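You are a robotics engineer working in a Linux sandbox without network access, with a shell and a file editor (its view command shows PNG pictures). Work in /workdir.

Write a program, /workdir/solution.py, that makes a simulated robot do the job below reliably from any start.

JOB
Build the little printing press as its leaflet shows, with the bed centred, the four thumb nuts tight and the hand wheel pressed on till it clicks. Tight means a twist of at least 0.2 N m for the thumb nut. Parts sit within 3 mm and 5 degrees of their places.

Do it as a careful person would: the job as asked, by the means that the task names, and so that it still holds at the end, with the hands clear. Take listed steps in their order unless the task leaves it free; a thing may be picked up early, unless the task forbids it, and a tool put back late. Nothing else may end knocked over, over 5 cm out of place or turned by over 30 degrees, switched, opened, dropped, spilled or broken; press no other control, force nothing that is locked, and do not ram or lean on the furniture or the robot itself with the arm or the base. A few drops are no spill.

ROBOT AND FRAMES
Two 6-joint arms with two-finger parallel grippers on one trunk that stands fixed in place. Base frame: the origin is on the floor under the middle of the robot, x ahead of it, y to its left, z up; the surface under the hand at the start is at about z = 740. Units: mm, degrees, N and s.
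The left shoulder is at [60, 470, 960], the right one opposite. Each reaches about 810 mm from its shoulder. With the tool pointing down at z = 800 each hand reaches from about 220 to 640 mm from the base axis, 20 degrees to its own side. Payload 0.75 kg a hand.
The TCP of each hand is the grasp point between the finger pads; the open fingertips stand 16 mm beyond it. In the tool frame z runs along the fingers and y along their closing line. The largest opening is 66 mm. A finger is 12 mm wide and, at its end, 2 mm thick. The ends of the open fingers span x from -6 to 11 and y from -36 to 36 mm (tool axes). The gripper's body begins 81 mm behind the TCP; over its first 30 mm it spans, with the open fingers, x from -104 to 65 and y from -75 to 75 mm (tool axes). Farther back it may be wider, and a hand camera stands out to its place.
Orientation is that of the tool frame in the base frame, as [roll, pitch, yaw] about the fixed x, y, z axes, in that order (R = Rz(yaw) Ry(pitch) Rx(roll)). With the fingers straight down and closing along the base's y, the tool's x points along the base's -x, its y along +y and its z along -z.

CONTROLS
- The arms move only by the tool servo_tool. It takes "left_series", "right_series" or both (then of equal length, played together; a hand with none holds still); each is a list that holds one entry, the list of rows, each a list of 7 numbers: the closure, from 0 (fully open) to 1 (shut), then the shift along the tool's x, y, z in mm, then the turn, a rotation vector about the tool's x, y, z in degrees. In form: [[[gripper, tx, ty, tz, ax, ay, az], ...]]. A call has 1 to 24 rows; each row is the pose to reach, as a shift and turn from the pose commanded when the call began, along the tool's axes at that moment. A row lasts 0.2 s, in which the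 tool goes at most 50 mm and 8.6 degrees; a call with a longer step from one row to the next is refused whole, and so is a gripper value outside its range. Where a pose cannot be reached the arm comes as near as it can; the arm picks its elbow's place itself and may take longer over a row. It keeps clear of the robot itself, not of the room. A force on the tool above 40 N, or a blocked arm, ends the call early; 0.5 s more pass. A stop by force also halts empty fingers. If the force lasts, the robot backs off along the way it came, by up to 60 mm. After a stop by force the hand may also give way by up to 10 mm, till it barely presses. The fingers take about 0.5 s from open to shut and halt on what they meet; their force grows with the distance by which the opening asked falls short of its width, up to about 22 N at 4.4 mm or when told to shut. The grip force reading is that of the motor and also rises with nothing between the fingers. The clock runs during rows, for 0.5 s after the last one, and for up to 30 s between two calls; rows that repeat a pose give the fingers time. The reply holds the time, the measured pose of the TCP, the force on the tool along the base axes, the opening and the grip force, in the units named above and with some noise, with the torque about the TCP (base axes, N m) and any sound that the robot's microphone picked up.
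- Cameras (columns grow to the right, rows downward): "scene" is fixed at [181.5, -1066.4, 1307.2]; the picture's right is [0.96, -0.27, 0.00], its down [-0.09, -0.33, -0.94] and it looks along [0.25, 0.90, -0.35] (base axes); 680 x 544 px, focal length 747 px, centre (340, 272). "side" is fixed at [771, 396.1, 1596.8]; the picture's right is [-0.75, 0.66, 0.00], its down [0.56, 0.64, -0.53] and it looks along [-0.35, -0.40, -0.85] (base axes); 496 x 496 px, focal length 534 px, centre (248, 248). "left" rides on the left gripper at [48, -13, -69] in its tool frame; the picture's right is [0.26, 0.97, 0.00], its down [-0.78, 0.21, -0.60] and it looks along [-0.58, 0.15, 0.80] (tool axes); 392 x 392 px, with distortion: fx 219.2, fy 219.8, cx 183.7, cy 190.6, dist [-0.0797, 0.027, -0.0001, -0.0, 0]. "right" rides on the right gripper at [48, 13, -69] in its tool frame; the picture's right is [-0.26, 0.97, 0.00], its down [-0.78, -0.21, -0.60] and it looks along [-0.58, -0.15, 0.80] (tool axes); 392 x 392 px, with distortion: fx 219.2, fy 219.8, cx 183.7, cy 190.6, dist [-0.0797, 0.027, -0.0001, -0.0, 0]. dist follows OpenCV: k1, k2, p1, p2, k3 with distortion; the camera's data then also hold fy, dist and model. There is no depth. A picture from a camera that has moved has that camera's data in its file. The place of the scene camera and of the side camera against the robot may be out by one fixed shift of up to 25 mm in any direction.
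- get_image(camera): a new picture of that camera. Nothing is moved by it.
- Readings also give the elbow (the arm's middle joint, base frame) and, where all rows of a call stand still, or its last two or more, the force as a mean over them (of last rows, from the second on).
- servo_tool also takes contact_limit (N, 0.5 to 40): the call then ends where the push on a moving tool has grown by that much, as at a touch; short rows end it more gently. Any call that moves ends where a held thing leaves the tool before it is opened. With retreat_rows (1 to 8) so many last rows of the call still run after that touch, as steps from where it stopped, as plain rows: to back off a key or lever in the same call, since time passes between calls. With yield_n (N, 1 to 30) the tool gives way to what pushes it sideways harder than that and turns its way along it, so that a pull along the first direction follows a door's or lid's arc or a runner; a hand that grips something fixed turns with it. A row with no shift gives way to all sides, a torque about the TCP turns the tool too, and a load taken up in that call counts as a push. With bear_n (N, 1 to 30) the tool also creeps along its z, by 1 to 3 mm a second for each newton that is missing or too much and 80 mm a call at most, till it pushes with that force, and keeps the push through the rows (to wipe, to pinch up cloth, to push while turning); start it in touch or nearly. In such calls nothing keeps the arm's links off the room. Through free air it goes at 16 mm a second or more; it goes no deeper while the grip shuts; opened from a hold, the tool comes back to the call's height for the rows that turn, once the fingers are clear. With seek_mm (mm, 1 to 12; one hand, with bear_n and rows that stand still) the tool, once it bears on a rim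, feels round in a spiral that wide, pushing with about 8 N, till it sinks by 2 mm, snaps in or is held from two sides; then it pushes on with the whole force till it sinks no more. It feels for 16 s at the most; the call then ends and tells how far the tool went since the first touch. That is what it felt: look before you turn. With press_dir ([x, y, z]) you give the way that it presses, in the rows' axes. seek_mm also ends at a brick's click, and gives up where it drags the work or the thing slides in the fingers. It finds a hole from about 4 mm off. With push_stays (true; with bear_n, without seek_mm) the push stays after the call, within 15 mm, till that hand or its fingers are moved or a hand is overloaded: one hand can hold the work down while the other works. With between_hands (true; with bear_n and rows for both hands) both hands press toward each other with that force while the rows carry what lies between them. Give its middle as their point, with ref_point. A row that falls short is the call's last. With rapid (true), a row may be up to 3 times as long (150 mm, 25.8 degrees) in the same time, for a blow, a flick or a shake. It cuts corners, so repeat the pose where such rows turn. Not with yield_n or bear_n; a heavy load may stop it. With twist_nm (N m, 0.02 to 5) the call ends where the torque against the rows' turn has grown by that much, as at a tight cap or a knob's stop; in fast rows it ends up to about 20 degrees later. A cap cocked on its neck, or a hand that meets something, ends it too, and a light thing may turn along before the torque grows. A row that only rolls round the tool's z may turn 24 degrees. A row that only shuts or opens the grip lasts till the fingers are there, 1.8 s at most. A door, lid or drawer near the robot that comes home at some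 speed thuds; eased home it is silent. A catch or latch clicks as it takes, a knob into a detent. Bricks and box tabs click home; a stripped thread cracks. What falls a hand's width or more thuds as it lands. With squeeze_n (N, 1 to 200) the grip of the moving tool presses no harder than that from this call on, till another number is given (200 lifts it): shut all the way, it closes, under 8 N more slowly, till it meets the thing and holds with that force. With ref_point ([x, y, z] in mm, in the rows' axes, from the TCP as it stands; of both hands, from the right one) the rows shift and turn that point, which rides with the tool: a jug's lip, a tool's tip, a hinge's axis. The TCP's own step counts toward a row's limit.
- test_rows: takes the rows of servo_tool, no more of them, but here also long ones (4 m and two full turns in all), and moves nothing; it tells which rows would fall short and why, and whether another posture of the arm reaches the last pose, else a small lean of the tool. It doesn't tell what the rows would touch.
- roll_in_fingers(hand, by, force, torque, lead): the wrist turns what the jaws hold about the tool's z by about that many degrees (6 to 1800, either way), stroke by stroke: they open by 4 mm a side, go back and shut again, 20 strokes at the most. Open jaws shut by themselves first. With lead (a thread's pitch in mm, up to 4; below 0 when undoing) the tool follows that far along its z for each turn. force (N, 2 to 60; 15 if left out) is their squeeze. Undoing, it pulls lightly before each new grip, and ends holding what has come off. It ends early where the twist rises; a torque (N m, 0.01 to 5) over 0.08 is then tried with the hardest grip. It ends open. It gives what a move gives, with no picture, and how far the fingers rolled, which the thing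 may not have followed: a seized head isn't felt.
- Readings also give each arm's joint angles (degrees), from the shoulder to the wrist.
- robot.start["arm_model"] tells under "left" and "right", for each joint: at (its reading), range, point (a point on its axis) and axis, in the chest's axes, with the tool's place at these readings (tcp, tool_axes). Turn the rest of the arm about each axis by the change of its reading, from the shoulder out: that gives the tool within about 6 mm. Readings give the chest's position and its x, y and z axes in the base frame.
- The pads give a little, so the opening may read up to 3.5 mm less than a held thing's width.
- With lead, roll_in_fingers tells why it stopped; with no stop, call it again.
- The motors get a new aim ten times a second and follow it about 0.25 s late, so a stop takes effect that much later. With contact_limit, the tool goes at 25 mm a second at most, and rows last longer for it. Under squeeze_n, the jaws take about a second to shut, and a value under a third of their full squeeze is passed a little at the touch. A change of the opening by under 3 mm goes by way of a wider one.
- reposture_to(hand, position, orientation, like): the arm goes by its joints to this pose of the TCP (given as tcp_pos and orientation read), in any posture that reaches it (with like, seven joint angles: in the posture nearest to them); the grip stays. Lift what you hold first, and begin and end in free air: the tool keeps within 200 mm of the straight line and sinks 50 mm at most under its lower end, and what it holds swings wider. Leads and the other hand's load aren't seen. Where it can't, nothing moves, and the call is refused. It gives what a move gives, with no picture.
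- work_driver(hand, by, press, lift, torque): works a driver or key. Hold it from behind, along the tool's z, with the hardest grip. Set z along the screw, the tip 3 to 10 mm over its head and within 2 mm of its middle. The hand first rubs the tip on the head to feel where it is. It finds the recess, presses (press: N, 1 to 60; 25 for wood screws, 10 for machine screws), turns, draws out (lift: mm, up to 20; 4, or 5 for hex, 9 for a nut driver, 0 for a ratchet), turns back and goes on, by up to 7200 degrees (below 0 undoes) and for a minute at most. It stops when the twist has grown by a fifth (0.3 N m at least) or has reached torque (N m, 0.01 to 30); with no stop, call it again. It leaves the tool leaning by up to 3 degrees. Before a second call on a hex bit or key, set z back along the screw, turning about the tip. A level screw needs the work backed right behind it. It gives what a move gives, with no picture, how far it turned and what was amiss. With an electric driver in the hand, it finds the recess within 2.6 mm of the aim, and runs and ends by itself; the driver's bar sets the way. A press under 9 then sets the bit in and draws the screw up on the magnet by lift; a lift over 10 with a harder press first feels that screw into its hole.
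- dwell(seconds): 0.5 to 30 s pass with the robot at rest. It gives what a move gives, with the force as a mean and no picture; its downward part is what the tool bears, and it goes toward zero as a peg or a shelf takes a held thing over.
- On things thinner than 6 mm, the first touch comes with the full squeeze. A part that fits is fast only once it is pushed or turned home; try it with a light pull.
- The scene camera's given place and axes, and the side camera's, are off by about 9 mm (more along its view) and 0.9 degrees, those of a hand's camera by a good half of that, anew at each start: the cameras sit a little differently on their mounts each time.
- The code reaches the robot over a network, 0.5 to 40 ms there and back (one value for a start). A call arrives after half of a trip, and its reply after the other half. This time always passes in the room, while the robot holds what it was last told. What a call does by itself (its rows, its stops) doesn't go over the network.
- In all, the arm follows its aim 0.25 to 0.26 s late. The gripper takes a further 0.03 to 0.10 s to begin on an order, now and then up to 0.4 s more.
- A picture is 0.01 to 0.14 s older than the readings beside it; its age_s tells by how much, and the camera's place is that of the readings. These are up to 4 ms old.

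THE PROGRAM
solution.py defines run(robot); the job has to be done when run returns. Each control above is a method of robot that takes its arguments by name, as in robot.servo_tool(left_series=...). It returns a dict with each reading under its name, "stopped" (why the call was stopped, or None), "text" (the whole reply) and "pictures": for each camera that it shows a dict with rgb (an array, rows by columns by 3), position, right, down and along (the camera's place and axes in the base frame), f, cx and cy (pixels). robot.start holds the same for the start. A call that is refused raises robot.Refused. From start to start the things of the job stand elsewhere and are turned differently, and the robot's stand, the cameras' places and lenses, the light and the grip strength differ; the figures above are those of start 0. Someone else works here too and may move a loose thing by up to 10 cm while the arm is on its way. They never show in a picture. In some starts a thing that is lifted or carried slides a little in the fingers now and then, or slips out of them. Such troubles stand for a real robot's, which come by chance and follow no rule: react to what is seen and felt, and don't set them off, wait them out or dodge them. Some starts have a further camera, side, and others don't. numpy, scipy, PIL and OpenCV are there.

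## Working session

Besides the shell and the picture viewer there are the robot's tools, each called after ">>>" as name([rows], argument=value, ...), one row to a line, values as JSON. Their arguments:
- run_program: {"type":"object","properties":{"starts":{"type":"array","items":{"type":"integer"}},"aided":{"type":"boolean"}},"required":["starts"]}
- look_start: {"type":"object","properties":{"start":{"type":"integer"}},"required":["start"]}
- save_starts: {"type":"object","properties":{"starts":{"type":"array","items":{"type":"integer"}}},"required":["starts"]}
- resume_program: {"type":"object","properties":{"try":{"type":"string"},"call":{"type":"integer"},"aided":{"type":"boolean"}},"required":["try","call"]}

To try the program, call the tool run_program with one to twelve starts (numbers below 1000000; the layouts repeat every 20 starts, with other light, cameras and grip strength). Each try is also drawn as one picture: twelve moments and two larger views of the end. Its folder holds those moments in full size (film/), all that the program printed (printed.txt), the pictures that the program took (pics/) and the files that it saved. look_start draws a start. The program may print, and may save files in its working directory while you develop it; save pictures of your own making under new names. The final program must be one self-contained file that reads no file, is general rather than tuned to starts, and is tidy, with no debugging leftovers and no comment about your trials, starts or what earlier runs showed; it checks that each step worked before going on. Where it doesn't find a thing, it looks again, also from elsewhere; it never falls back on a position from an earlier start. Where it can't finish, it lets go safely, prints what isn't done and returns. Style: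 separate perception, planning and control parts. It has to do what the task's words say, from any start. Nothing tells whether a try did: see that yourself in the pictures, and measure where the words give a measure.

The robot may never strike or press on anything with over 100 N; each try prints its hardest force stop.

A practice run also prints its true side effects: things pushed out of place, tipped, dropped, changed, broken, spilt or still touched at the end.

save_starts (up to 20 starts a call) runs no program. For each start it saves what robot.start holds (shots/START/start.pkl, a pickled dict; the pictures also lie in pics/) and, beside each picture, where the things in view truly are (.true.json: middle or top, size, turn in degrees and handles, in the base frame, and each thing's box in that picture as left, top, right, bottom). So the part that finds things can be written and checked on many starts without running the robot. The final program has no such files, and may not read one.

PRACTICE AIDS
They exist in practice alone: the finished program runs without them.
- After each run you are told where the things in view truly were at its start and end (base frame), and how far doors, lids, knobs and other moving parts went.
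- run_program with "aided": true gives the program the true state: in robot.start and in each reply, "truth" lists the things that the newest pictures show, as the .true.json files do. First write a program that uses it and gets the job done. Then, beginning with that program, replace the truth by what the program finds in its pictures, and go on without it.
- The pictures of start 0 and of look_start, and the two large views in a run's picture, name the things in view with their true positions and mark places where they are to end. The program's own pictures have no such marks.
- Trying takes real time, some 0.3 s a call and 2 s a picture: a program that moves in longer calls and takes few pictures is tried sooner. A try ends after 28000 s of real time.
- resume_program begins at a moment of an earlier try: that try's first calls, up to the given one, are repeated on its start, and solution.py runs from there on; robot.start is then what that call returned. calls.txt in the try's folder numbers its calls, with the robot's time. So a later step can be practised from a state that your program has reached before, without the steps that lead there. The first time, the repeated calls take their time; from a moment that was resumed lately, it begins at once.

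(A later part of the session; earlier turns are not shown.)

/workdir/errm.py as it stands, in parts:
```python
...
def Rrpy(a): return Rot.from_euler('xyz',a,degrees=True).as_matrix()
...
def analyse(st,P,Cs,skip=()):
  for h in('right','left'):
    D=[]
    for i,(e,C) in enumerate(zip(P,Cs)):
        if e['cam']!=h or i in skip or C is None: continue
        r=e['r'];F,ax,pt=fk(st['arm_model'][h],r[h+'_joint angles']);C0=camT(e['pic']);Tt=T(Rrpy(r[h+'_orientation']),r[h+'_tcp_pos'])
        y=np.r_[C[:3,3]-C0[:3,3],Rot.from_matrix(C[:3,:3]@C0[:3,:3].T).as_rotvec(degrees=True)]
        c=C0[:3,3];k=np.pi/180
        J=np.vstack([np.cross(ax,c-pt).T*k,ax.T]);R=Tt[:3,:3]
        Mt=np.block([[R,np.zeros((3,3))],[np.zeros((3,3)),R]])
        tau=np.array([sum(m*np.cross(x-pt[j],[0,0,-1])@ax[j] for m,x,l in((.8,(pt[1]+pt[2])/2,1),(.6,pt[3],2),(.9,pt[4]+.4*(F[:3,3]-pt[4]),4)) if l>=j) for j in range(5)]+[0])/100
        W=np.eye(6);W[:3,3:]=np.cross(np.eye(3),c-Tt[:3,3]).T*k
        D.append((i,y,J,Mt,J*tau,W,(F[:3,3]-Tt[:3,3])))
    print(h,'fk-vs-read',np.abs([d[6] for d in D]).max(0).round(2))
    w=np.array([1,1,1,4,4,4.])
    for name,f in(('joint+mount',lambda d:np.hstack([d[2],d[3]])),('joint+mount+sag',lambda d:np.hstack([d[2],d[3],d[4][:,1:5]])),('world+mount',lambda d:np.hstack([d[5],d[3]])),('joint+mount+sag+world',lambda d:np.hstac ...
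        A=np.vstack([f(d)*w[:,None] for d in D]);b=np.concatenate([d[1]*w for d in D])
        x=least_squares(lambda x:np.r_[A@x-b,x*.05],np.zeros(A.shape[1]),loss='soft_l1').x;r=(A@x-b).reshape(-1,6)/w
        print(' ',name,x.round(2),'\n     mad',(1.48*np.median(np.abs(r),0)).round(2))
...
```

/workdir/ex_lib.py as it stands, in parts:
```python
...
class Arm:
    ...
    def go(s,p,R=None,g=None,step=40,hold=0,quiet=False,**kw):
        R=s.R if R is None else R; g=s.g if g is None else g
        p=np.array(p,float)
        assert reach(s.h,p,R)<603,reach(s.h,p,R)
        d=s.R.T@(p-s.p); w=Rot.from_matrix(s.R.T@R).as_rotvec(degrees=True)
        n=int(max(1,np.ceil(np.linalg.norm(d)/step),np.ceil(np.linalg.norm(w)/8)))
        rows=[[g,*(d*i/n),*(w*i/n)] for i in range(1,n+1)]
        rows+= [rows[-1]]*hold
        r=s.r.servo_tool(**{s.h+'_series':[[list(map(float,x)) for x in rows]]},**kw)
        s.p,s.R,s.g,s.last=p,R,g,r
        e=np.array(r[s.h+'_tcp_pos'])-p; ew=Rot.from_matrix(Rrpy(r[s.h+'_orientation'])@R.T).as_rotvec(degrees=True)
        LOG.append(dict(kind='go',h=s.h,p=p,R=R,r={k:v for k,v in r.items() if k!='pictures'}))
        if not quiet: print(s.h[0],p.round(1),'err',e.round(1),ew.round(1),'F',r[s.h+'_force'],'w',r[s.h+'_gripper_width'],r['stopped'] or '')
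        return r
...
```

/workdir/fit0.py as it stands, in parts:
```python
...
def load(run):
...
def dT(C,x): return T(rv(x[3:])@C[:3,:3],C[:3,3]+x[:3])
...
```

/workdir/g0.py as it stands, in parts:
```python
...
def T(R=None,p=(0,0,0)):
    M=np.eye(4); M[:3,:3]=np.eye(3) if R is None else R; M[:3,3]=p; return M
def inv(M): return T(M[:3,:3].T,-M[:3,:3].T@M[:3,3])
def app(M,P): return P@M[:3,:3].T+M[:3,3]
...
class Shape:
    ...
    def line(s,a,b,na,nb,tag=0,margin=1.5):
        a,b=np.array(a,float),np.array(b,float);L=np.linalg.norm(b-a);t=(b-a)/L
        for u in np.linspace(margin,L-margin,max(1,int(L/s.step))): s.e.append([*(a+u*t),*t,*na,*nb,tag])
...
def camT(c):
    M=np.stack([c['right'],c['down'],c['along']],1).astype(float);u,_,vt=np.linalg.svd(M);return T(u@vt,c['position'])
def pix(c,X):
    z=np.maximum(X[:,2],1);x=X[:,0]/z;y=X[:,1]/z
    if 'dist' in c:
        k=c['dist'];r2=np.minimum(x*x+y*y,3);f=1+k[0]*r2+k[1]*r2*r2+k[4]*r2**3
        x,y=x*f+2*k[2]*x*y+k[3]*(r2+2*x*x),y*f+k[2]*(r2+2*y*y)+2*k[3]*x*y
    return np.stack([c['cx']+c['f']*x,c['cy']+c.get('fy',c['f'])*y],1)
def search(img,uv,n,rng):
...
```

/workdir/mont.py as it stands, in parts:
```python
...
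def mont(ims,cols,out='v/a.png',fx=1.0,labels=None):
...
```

View /workdir/v/a.png

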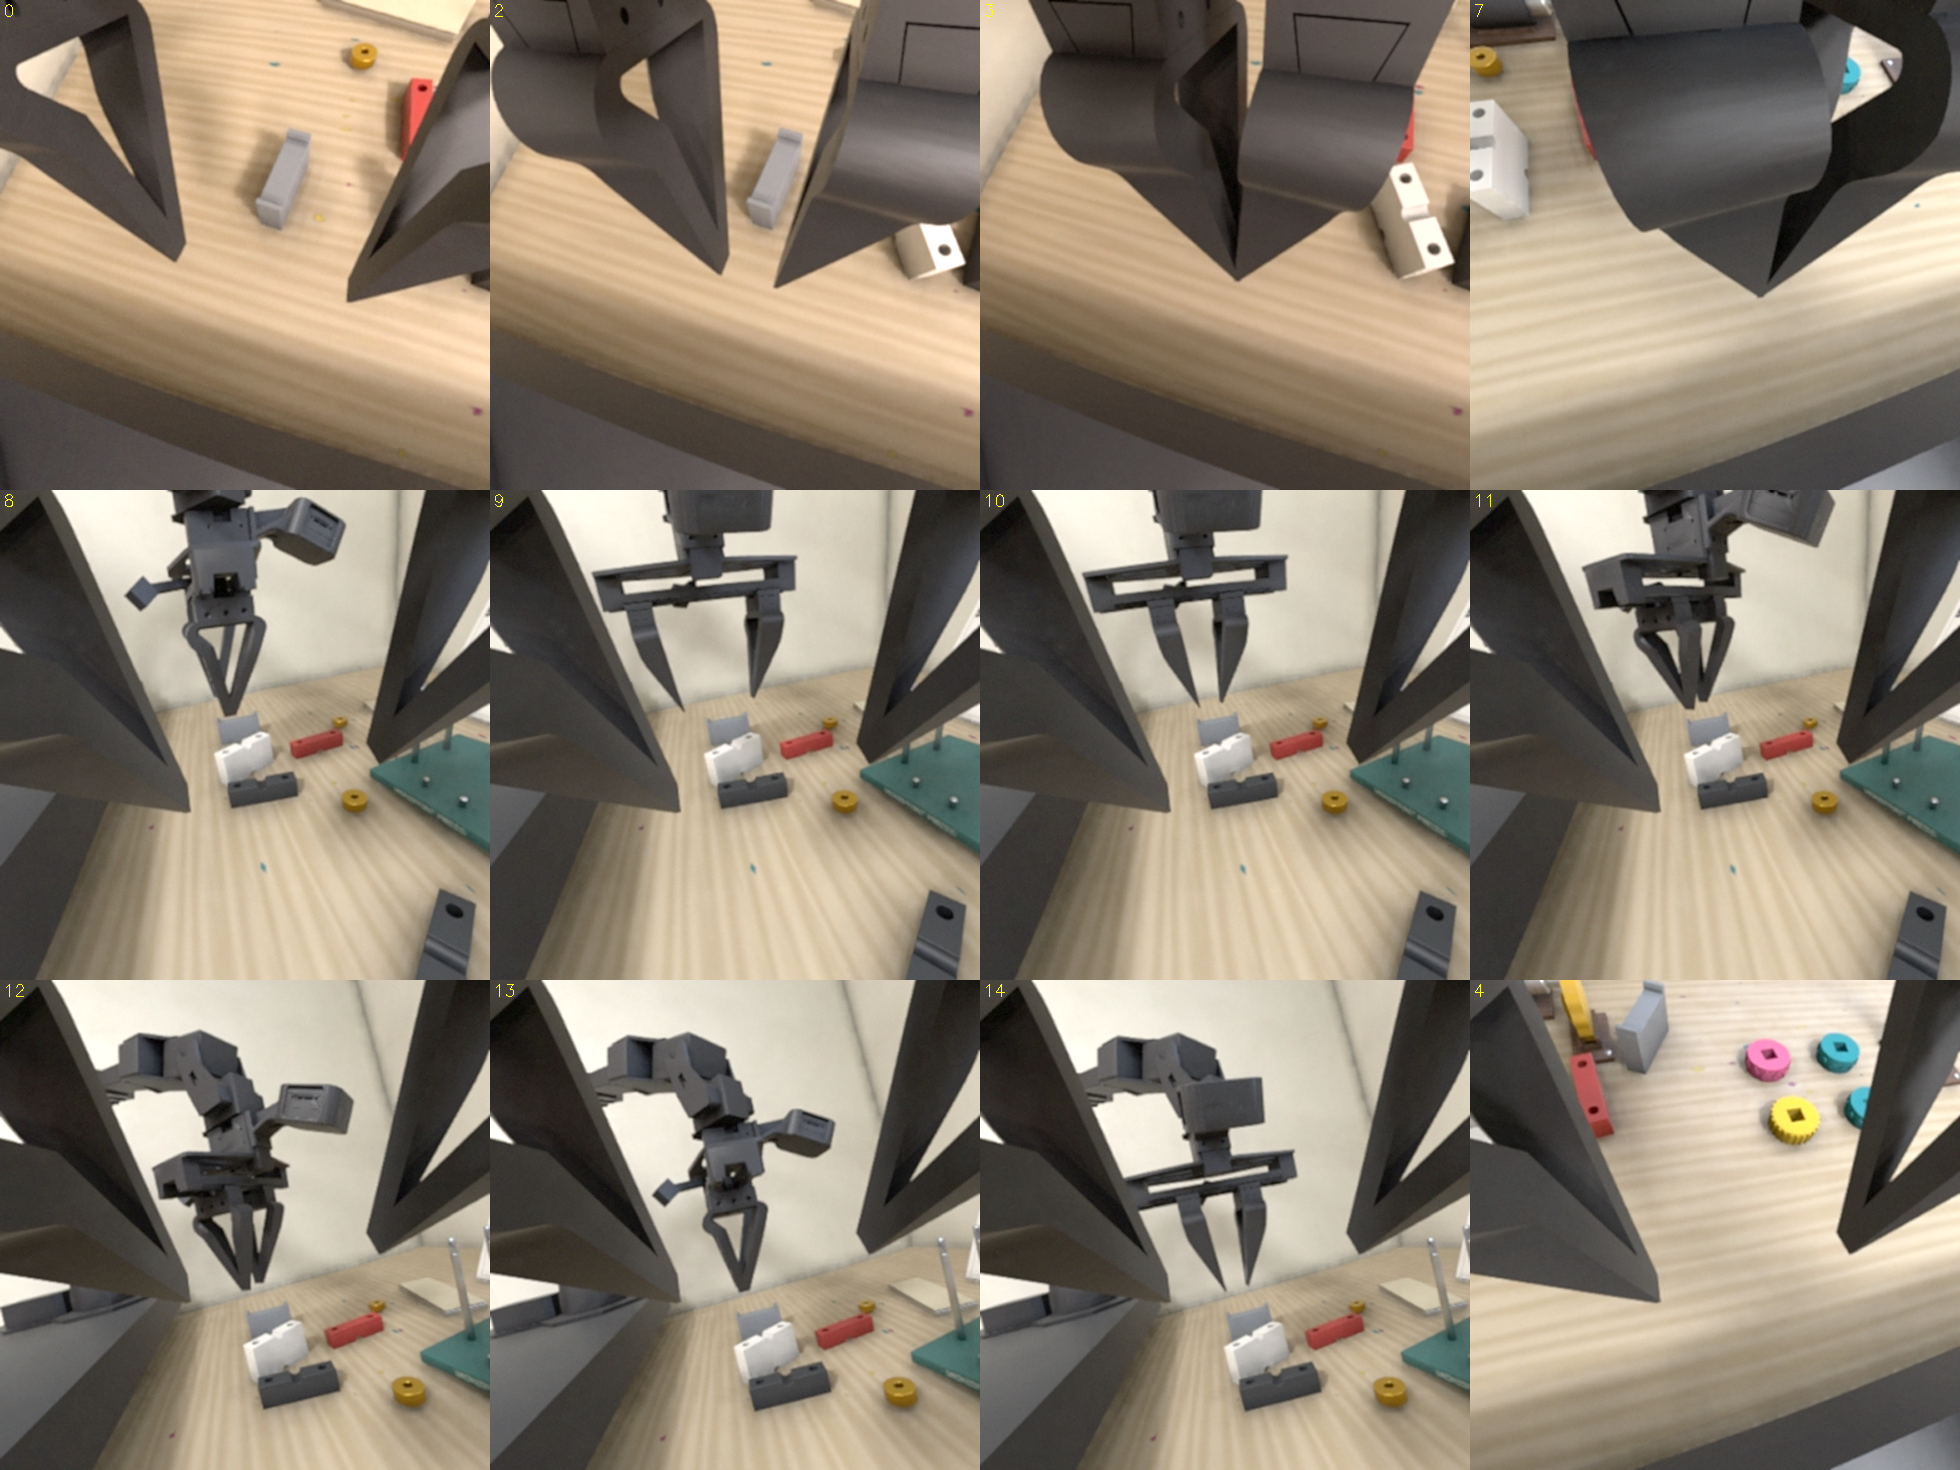

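```bash
cd /workdir
python3 -c "
import pickle,cv2,mont,numpy as np
L=pickle.load(open('runs/004_start0/log.pkl','rb'));P=[e for e in L if e['kind']=='pic']
print([e['r'][e['cam']+'_gripper_width'] for e in P[:8]])
ims=[]
for i in (0,1,2,4):
    im=P[i]['pic']['rgb'][:,:,::-1].astype(np.float32); im=(255*(im/im.max())**.55).astype(np.uint8)
    im=cv2.resize(im[130:392],None,fx=2.5,fy=2.5,interpolation=cv2.INTER_CUBIC)
    for x in range(0,392,20):
        for y in range(140,392,20):
            cv2.circle(im,(int(x*2.5+.75),int((y-130)*2.5+.75)),1,(0,0,255),-1)
            if x%40==0 and y%40==20: cv2.putText(im,f'{x},{y}',(int(x*2.5),int((y-130)*2.5)),0,.35,(0,255,0),1)
    ims.append(im)
mont.mont(ims,2)"
```

```text
[65.9, 43.1, 20.0, 0.0, 66.1, 43.1, 19.8, 0.2]
```

View /workdir/v/a.png

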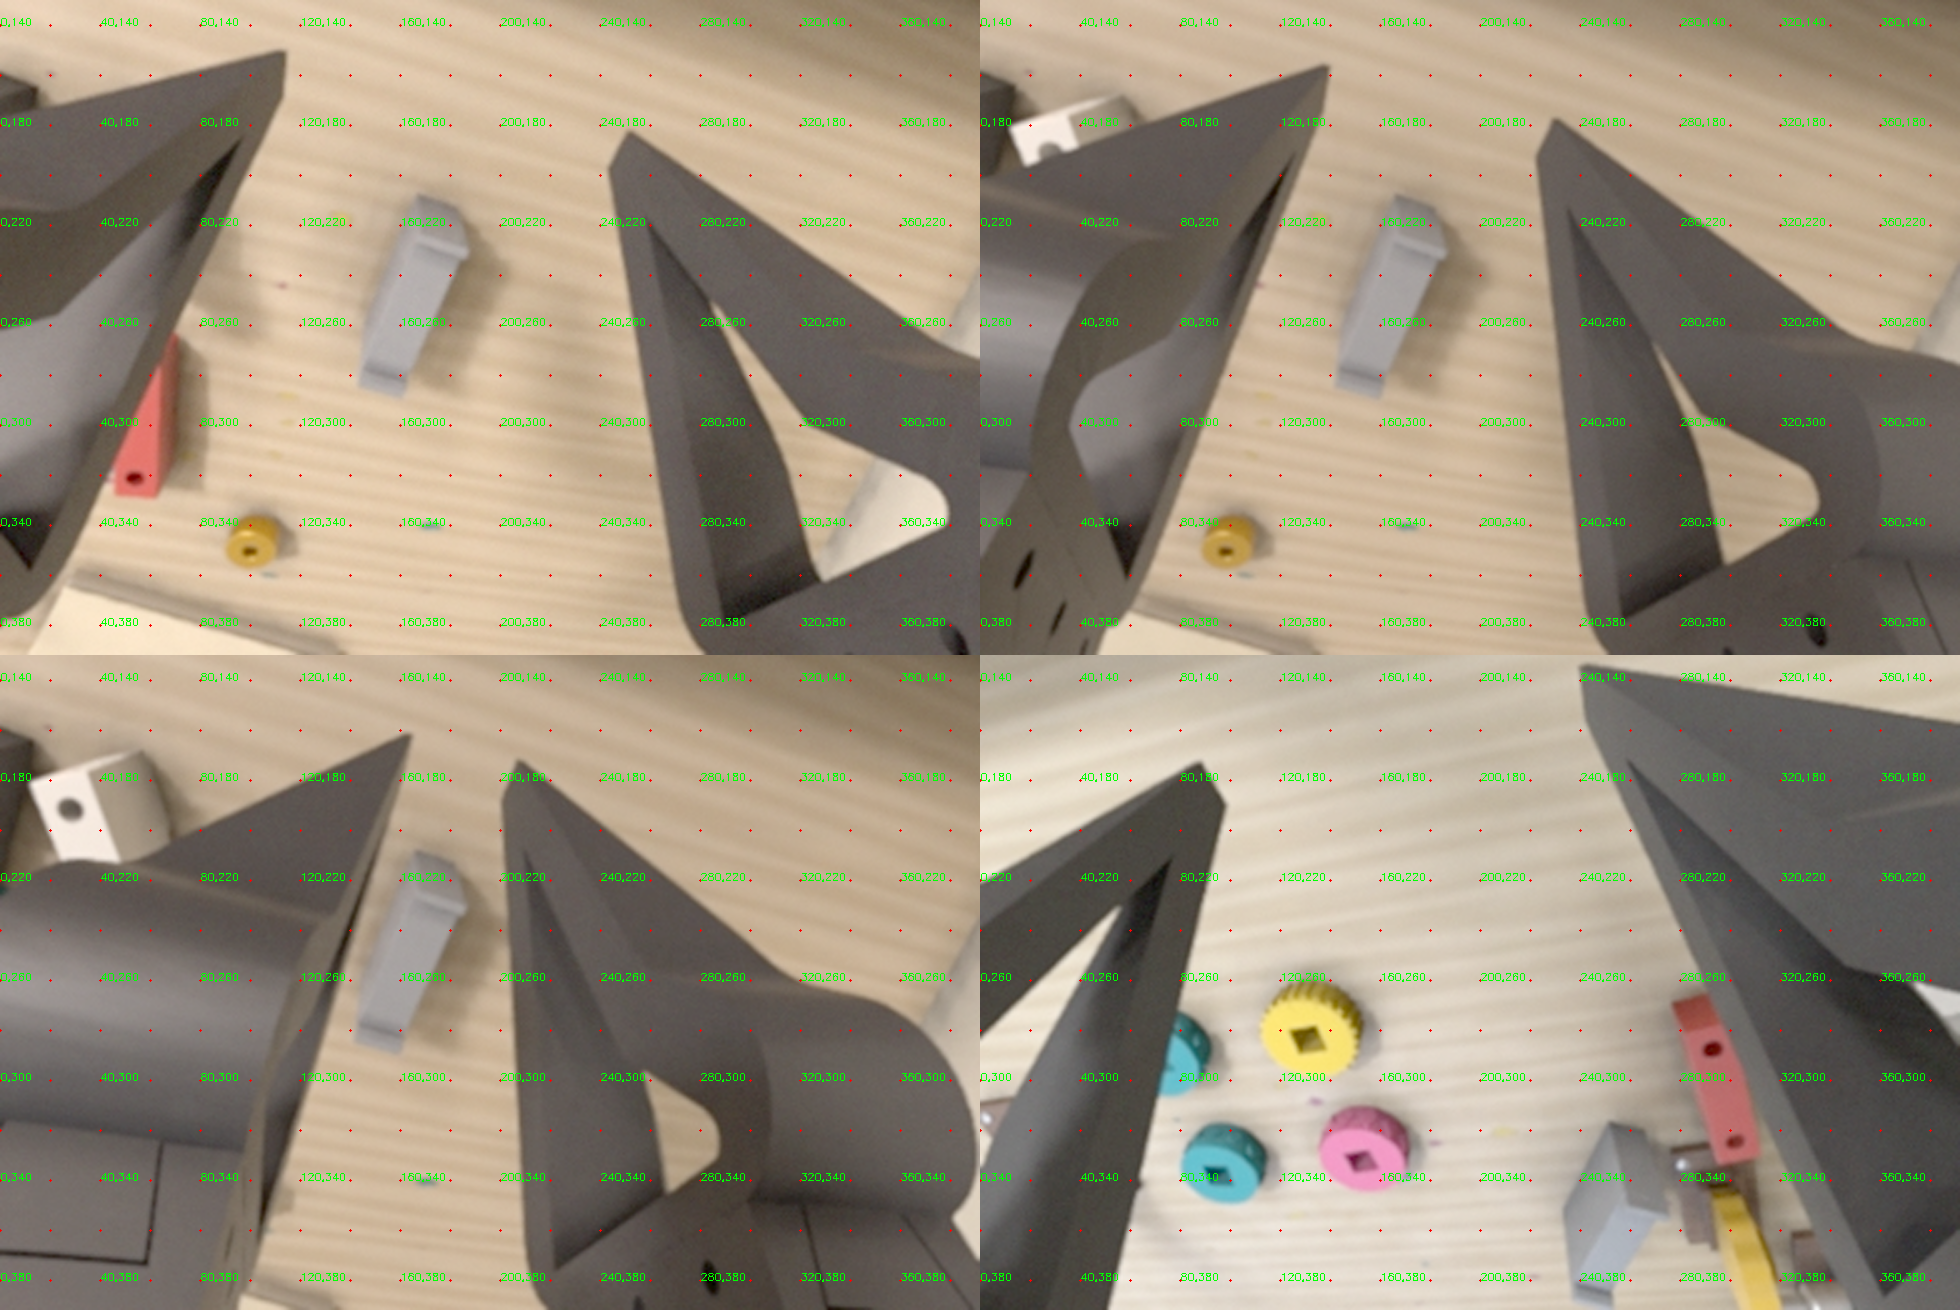

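```bash
cd /workdir; cat > fing.py <<'E'
from fit0 import *
from errm import Rrpy
np.set_printoptions(suppress=True,linewidth=200)
D=[]
for s in range(20):
    st=pickle.load(open(f'shots/{s}/start.pkl','rb'))
    for h in('left','right'): D.append([(s,h),st['pictures'][h],st[h+'_gripper_width'],T(Rrpy(st[h+'_orientation']),st[h+'_tcp_pos'])])
nom={}
for h in('left','right'):
    Ms=[inv(d[3])@camT(d[1]) for d in D if d[0][1]==h]
    nom[h]=T(Rot.from_matrix([m[:3,:3] for m in Ms]).mean().as_matrix(),np.mean([m[:3,3] for m in Ms],0));print(nom[h].round(4),np.std([m[:3,3] for m in Ms],0))
for s in range(4):
    L=pickle.load(open(f'runs/004_start{s}/log.pkl','rb'));P=[e for e in L if e['kind']=='pic'][:8]
    for e in P:
        if e['r'][e['cam']+'_gripper_width']>10: D.append([(s,e['cam']),e['pic'],e['r'][e['cam']+'_gripper_width'],None])
def pts(g,w):
    P=[];Tn=[]
    A=np.array([g[0],g[1],16]);B=np.array([g[2],g[3],-25]);C=np.array([g[4],g[5],16]);Dd=np.array([g[6],g[7],-45]);A2=np.array([g[0],g[5],16])
    for s in(-1,1):
        for a,b,n in((A,B,14),(A2,C,5),(C,Dd,20)):
            for u in np.linspace(.08 if n>5 else .25,.95 if n>5 else .75,n):
                P.append((a+u*(b-a)+[0,w/2,0])*[1,s,1]);Tn.append((b-a)*[1,s,1]/np.linalg.norm(b-a))
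    return np.array(P),np.array(Tn)
g=np.array([5,1,22,12,-5,0,-26,2.])
keys=sorted({d[0] for d in D});X={k:np.zeros(6) for k in keys}
def cam(k,x): return dT(nom[k[1]],x)
rs=np.random.default_rng(0)
def geom(d,x,g):
    P,Tn=pts(g,d[2]);Ci=inv(cam(d[0],x));uv=pix(d[1],app(Ci,P));t=pix(d[1],app(Ci,P+.1*Tn))-uv;t/=np.linalg.norm(t,axis=1)[:,None]
    n=np.stack([t[:,1],-t[:,0]],1)*np.repeat([1,-1],39)[:,None]*np.tile(np.repeat([1,-1,-1],[14,5,20]),2)[:,None]
    return uv,n
# first guess from picked corners
pk=[(65.9,-1,0,114,151),(65.9,-1,1,113,169),(65.9,1,0,252,183),(65.9,1,1,243.5,198),(43.1,-1,0,139,157),(43.1,1,0,230,178),(43.1,1,1,222.5,193),(20,-1,0,164.5,162),(20,1,0,207.5,173),(20,1,1,201,188)]
ln=[(65.9,1,0,380,267),(43.1,1,0,340,262),(20,1,0,300,255),(65.9,-1,0,20,173),(43.1,-1,0,20,196),(20,-1,0,65,213),(65.9,1,1,270,360),(43.1,1,1,240,360),(20,1,1,210,360),(65.9,-1,1,30,353),(43.1,-1,1,60,360),(20,-1,1,104,360)]
c=D[0][1]
def r0(v):
    g,x=v[:8],v[8:];Ci=inv(cam((0,'left'),x));o=[]
    E=[(np.array([g[0],g[1],16]),np.array([g[2],g[3],-25])),(np.array([g[4],g[5],16]),np.array([g[6],g[7],-45]))]
    for w,s,i,u,vv in pk: o+=list(pix(c,app(Ci,((E[i][0]+[0,w/2,0])*[1,s,1])[None]))[0]-[u,vv])
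    for w,s,i,u,vv in ln:
        q=pix(c,app(Ci,(E[i][0]+np.linspace(0,1.3,300)[:,None]*(E[i][1]-E[i][0])+[0,w/2,0])*[1,s,1]));j=np.argmin(np.linalg.norm(q[:-1]-[u,vv],axis=1));t=q[j+1]-q[j];e=q[j]-[u,vv];o.append((t[0]*e[1]-t[1]*e[0])/np.linalg.norm(t))
    return np.r_[o,x[:3]/5,x[3:]/.3,g[0]+g[4]]
r=least_squares(r0,np.r_[g,np.zeros(6)]);print(r.x.round(2),np.abs(r.fun).max());g=r.x[:8]
for it in range(2):
  for k in keys:
    d=[d for d in D if d[0]==k][0];im=np.log(cv2.GaussianBlur(d[1]['rgb'].astype(np.float32).mean(2),(0,0),1.5)+10)
    if it==0:
        x=np.zeros(6)
        for sg,of in((4,6),(1.5,3),(.5,2)):
            best=[]
            for y in x+rs.normal(size=(700,6))*[sg,sg,sg,0,0,0]:
                uv,n=geom(d,y,g);q=np.clip(np.stack([uv+of*n,uv-of*n]),0,391).astype(int)
                best.append((np.clip(im[q[0,:,1],q[0,:,0]]-im[q[1,:,1],q[1,:,0]],-.5,.5).sum(),tuple(y)))
            x=np.mean([b[1] for b in sorted(best)[-5:]],0)
        X[k]=x
  for rng in(4,3,2,2):
    Ms=[]
    for d in D:
        uv,n=geom(d,X[d[0]],g);dd,gg=search(cv2.GaussianBlur(d[1]['rgb'].astype(np.float32),(0,0),.7),uv,n,rng);Ms.append((uv+dd[:,None]*n,n,np.clip(gg/.2,0,1)*((uv>4)&(uv<387)).all(1)))
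    N=8+6*len(keys);H=np.zeros((N,N));b=np.zeros(N);rr=[]
    for d,(t,n,w) in zip(D,Ms):
        i=8+6*keys.index(d[0]);v=np.r_[g,X[d[0]]];f=lambda v:((geom(d,v[8:],v[:8])[0]-t)*n).sum(1);r=f(v);J=np.stack([(f(v+1e-3*e)-r)/1e-3 for e in np.eye(14)],1)
        w=w/(1+(r/(rng/4))**2)/.5**2/4;ix=np.r_[:8,i:i+6];H[np.ix_(ix,ix)]+=J.T@(J*w[:,None]);b[ix]+=J.T@(w*r);rr.append(np.median(np.abs(r)))
    pr=np.r_[np.zeros(8),np.tile([1/9,1/9,1/9,9,9,9],len(keys))];v=np.r_[g,np.concatenate([X[k] for k in keys])]
    v=v-np.linalg.solve(H+np.diag(pr+1e-6),b+pr*v);g=v[:8];X={k:v[8+6*i:14+6*i] for i,k in enumerate(keys)}
  print(g.round(2),np.round(sorted(rr)[::8],2))
A=np.array(list(X.values()));print(A[:8].round(2),A.mean(0).round(2),A.std(0).round(2),np.abs(A).max(0).round(1))
pickle.dump((nom,X,g),open('fing.pkl','wb'))
E
python3 fing.py
```

```text
[[  0.2556  -0.7758  -0.5769  47.9239]
 [  0.9668   0.2051   0.1525 -12.9247]
 [ -0.      -0.5967   0.8025 -68.8429]
 [  0.       0.       0.       1.    ]] [0.94503765 0.68884985 0.11794557]
[[ -0.2563  -0.7756  -0.5768  47.8568]
 [  0.9666  -0.2055  -0.1532  12.7759]
 [  0.0003  -0.5968   0.8024 -69.0299]
 [  0.       0.       0.       1.    ]] [0.39298613 0.27630673 0.2407512 ]
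[  4.65   0.2   13.72  16.91  -4.78  -0.11 -28.24   6.68   6.26  -0.75  -2.34   0.37   0.03   0.05] 4.8490088210176845
[  3.12  -0.74  11.92  16.28  -6.56   0.03 -28.96   6.16] [0.57 0.75 0.84 0.87 0.93 0.97 1.03 1.11]
[  3.91  -2.37  12.17  15.37  -6.35  -0.02 -27.92   5.73] [0.52 0.76 0.82 0.86 0.92 0.96 1.01 1.05]
[[-13.06  -1.42  -1.06   0.2   -0.17   0.15]
 [  9.22  -7.15   0.57   0.1    0.08   0.13]
 [ -1.15  -3.17   1.26   0.12   0.03  -0.06]
 [  1.88  -3.22   0.3   -0.12   0.06   0.17]
 [-12.71  -6.02  -1.29   0.14  -0.18   0.17]
 [  7.02   0.24   3.62   0.13   0.17  -0.16]
 [ -6.5   -2.74  -0.66   0.1   -0.06   0.03]
 [  5.12  -7.18   2.17  -0.11   0.14   0.35]] [ 0.    0.07  0.35 -0.    0.    0.01] [6.53 5.56 2.56 0.1  0.1  0.13] [13.1 11.9  6.3  0.2  0.2  0.3]
```

```bash
cd /workdir; cat >> fing.py <<'E'
ims=[]
for d in [D[0],D[1],D[41],D[42],D[8],D[9]]:
    uv,n=geom(d,X[d[0]],g);im=cv2.resize(np.ascontiguousarray(mont.up(d[1]['rgb'])[::-1,::-1][120:]),None,fx=1.7,fy=1.7)
    for p,m in zip(uv,n): q=(p-[0,120]+.5)*1.7-.5;cv2.circle(im,tuple((q*8).astype(int)),10,(0,0,255),-1,16,3);cv2.line(im,tuple(q.astype(int)),tuple((q+6*m).astype(int)),(0,255,0))
    ims.append(im)
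mont.mont(ims,3)
E
python3 fing.py >/dev/null; python3 -c "
import pickle
from fit0 import *
from errm import Rrpy
for s in range(0,20,3):
    st=pickle.load(open(f'shots/{s}/start.pkl','rb'));h='left'
    print((inv(T(Rrpy(st[h+'_orientation']),st[h+'_tcp_pos']))@camT(st['pictures'][h]))[:3,3].round(2),[st['pictures'][h][k] for k in ('f','fy','cx','cy')])
"
```

```text
[ 46.4  -11.84 -68.67] [219.2, 219.8, 183.7, 190.6]
[ 48.65 -12.73 -68.84] [219.2, 219.8, 183.7, 190.6]
[ 46.8  -12.96 -68.75] [219.2, 219.8, 183.7, 190.6]
[ 47.37 -13.75 -68.56] [219.2, 219.8, 183.7, 190.6]
[ 47.77 -13.8  -68.9 ] [219.2, 219.8, 183.7, 190.6]
[ 46.46 -12.52 -69.06] [219.2, 219.8, 183.7, 190.6]
[ 48.96 -12.11 -68.95] [219.2, 219.8, 183.7, 190.6]
```

View /workdir/v/a.png

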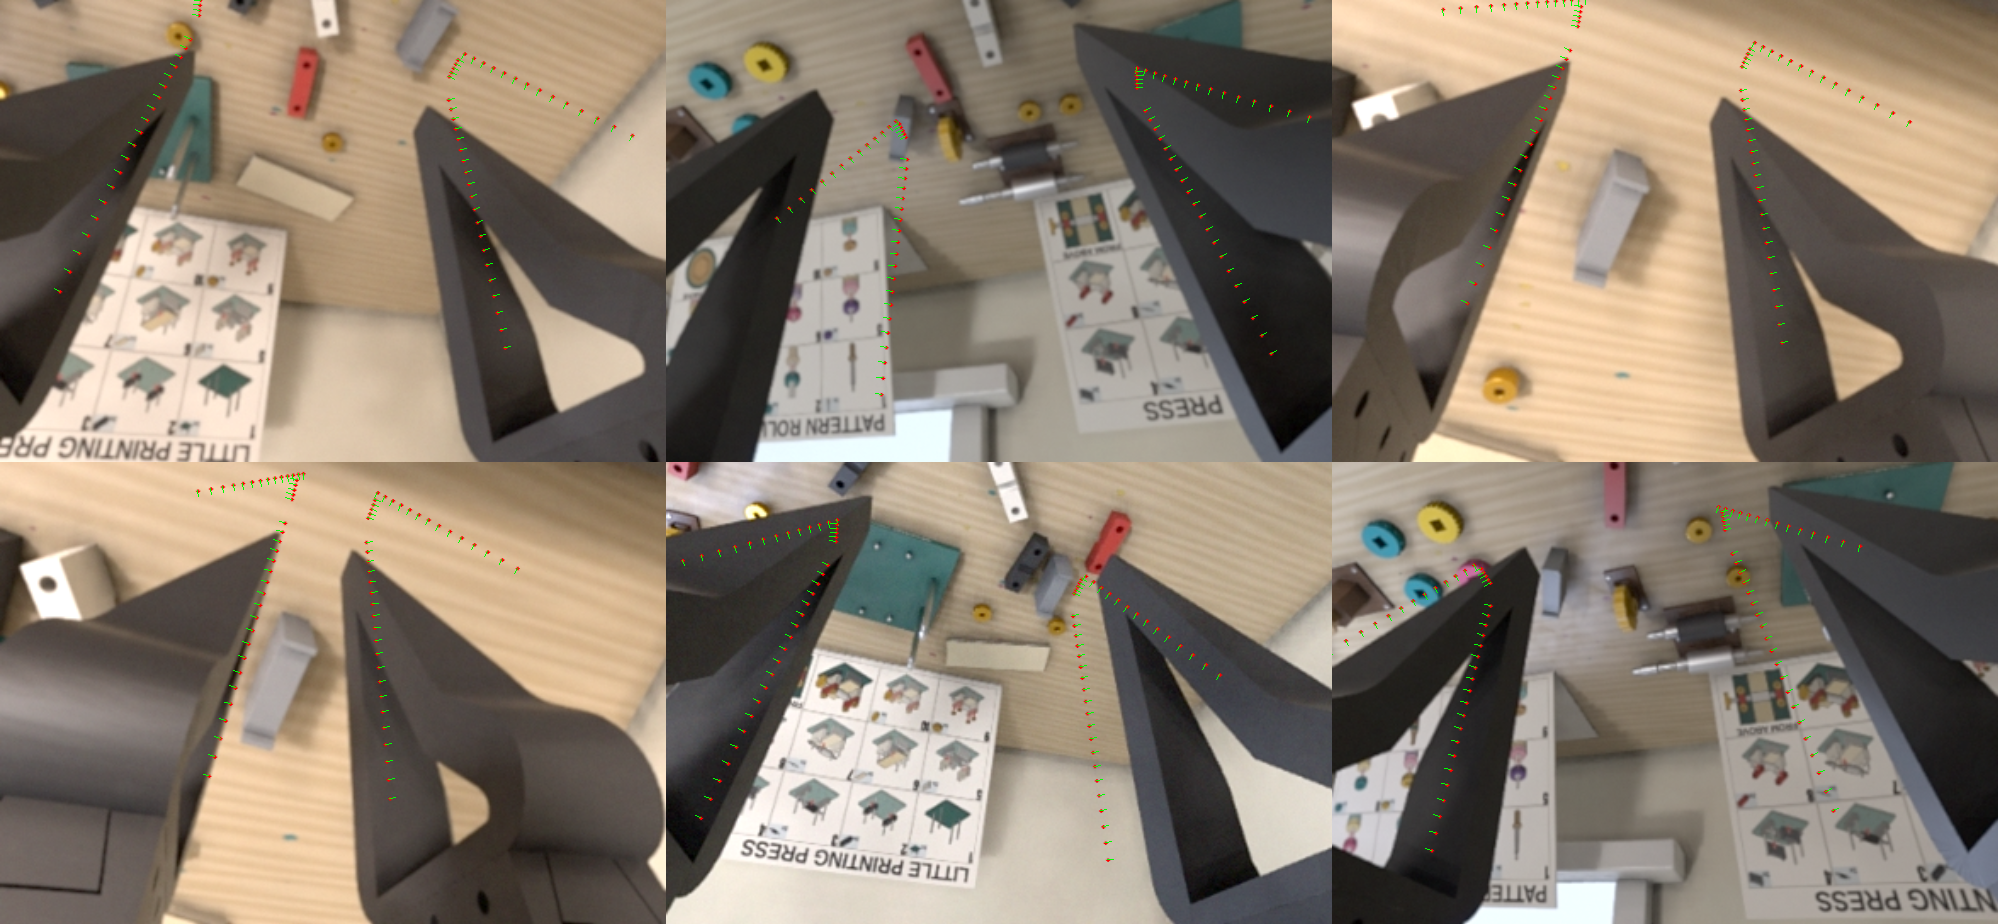

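```bash
cd /workdir; sed -i 's/np.repeat(\[1,-1\],39)/np.repeat([-1,1],39)/; s/^def cam(k,x): return dT(nom\[k\[1\]\],x)/NOM={d[0]:inv(d[3])@camT(d[1]) for d in D if d[3] is not None}\ndef cam(k,x): return dT(NOM[k],x)/' fing.py; python3 fing.py | tail -12
```

```text
 [  0.       0.       0.       1.    ]] [0.39298613 0.27630673 0.2407512 ]
[  4.64   0.2   13.71  16.85  -4.79  -0.12 -28.23   6.65   7.73  -1.74  -2.55   0.34   0.04   0.06] 4.807132419611213
[  7.97   1.69  16.25  19.61  -1.91   0.01 -23.82   6.09] [0.06 0.09 0.1  0.11 0.13 0.3  0.44 0.86]
[  7.97   1.74  16.21  19.74  -1.89  -0.   -23.84   6.09] [0.06 0.08 0.09 0.11 0.13 0.28 0.42 0.68]
[[11.26 -2.49 -3.81 -0.09  0.14 -0.12]
 [-2.02  8.19  3.34 -0.18 -0.04  0.18]
 [-0.76  1.05 -2.16  0.13 -0.01 -0.65]
 [-2.75 -6.69  6.43 -0.14 -0.04 -0.39]
 [ 4.06  4.69 -0.32 -0.6   0.42 -0.16]
 [-3.85  2.4   2.88 -0.01  0.02 -0.06]
 [ 0.44  4.74 -2.14 -0.38 -0.06 -0.47]
 [-3.67 -8.05  9.42  0.19 -0.06 -0.51]] [-0.   -1.3   0.67 -0.05  0.01 -0.23] [4.29 3.94 4.68 0.21 0.13 0.34] [11.3  8.2 11.3  0.6  0.4  0.9]
```

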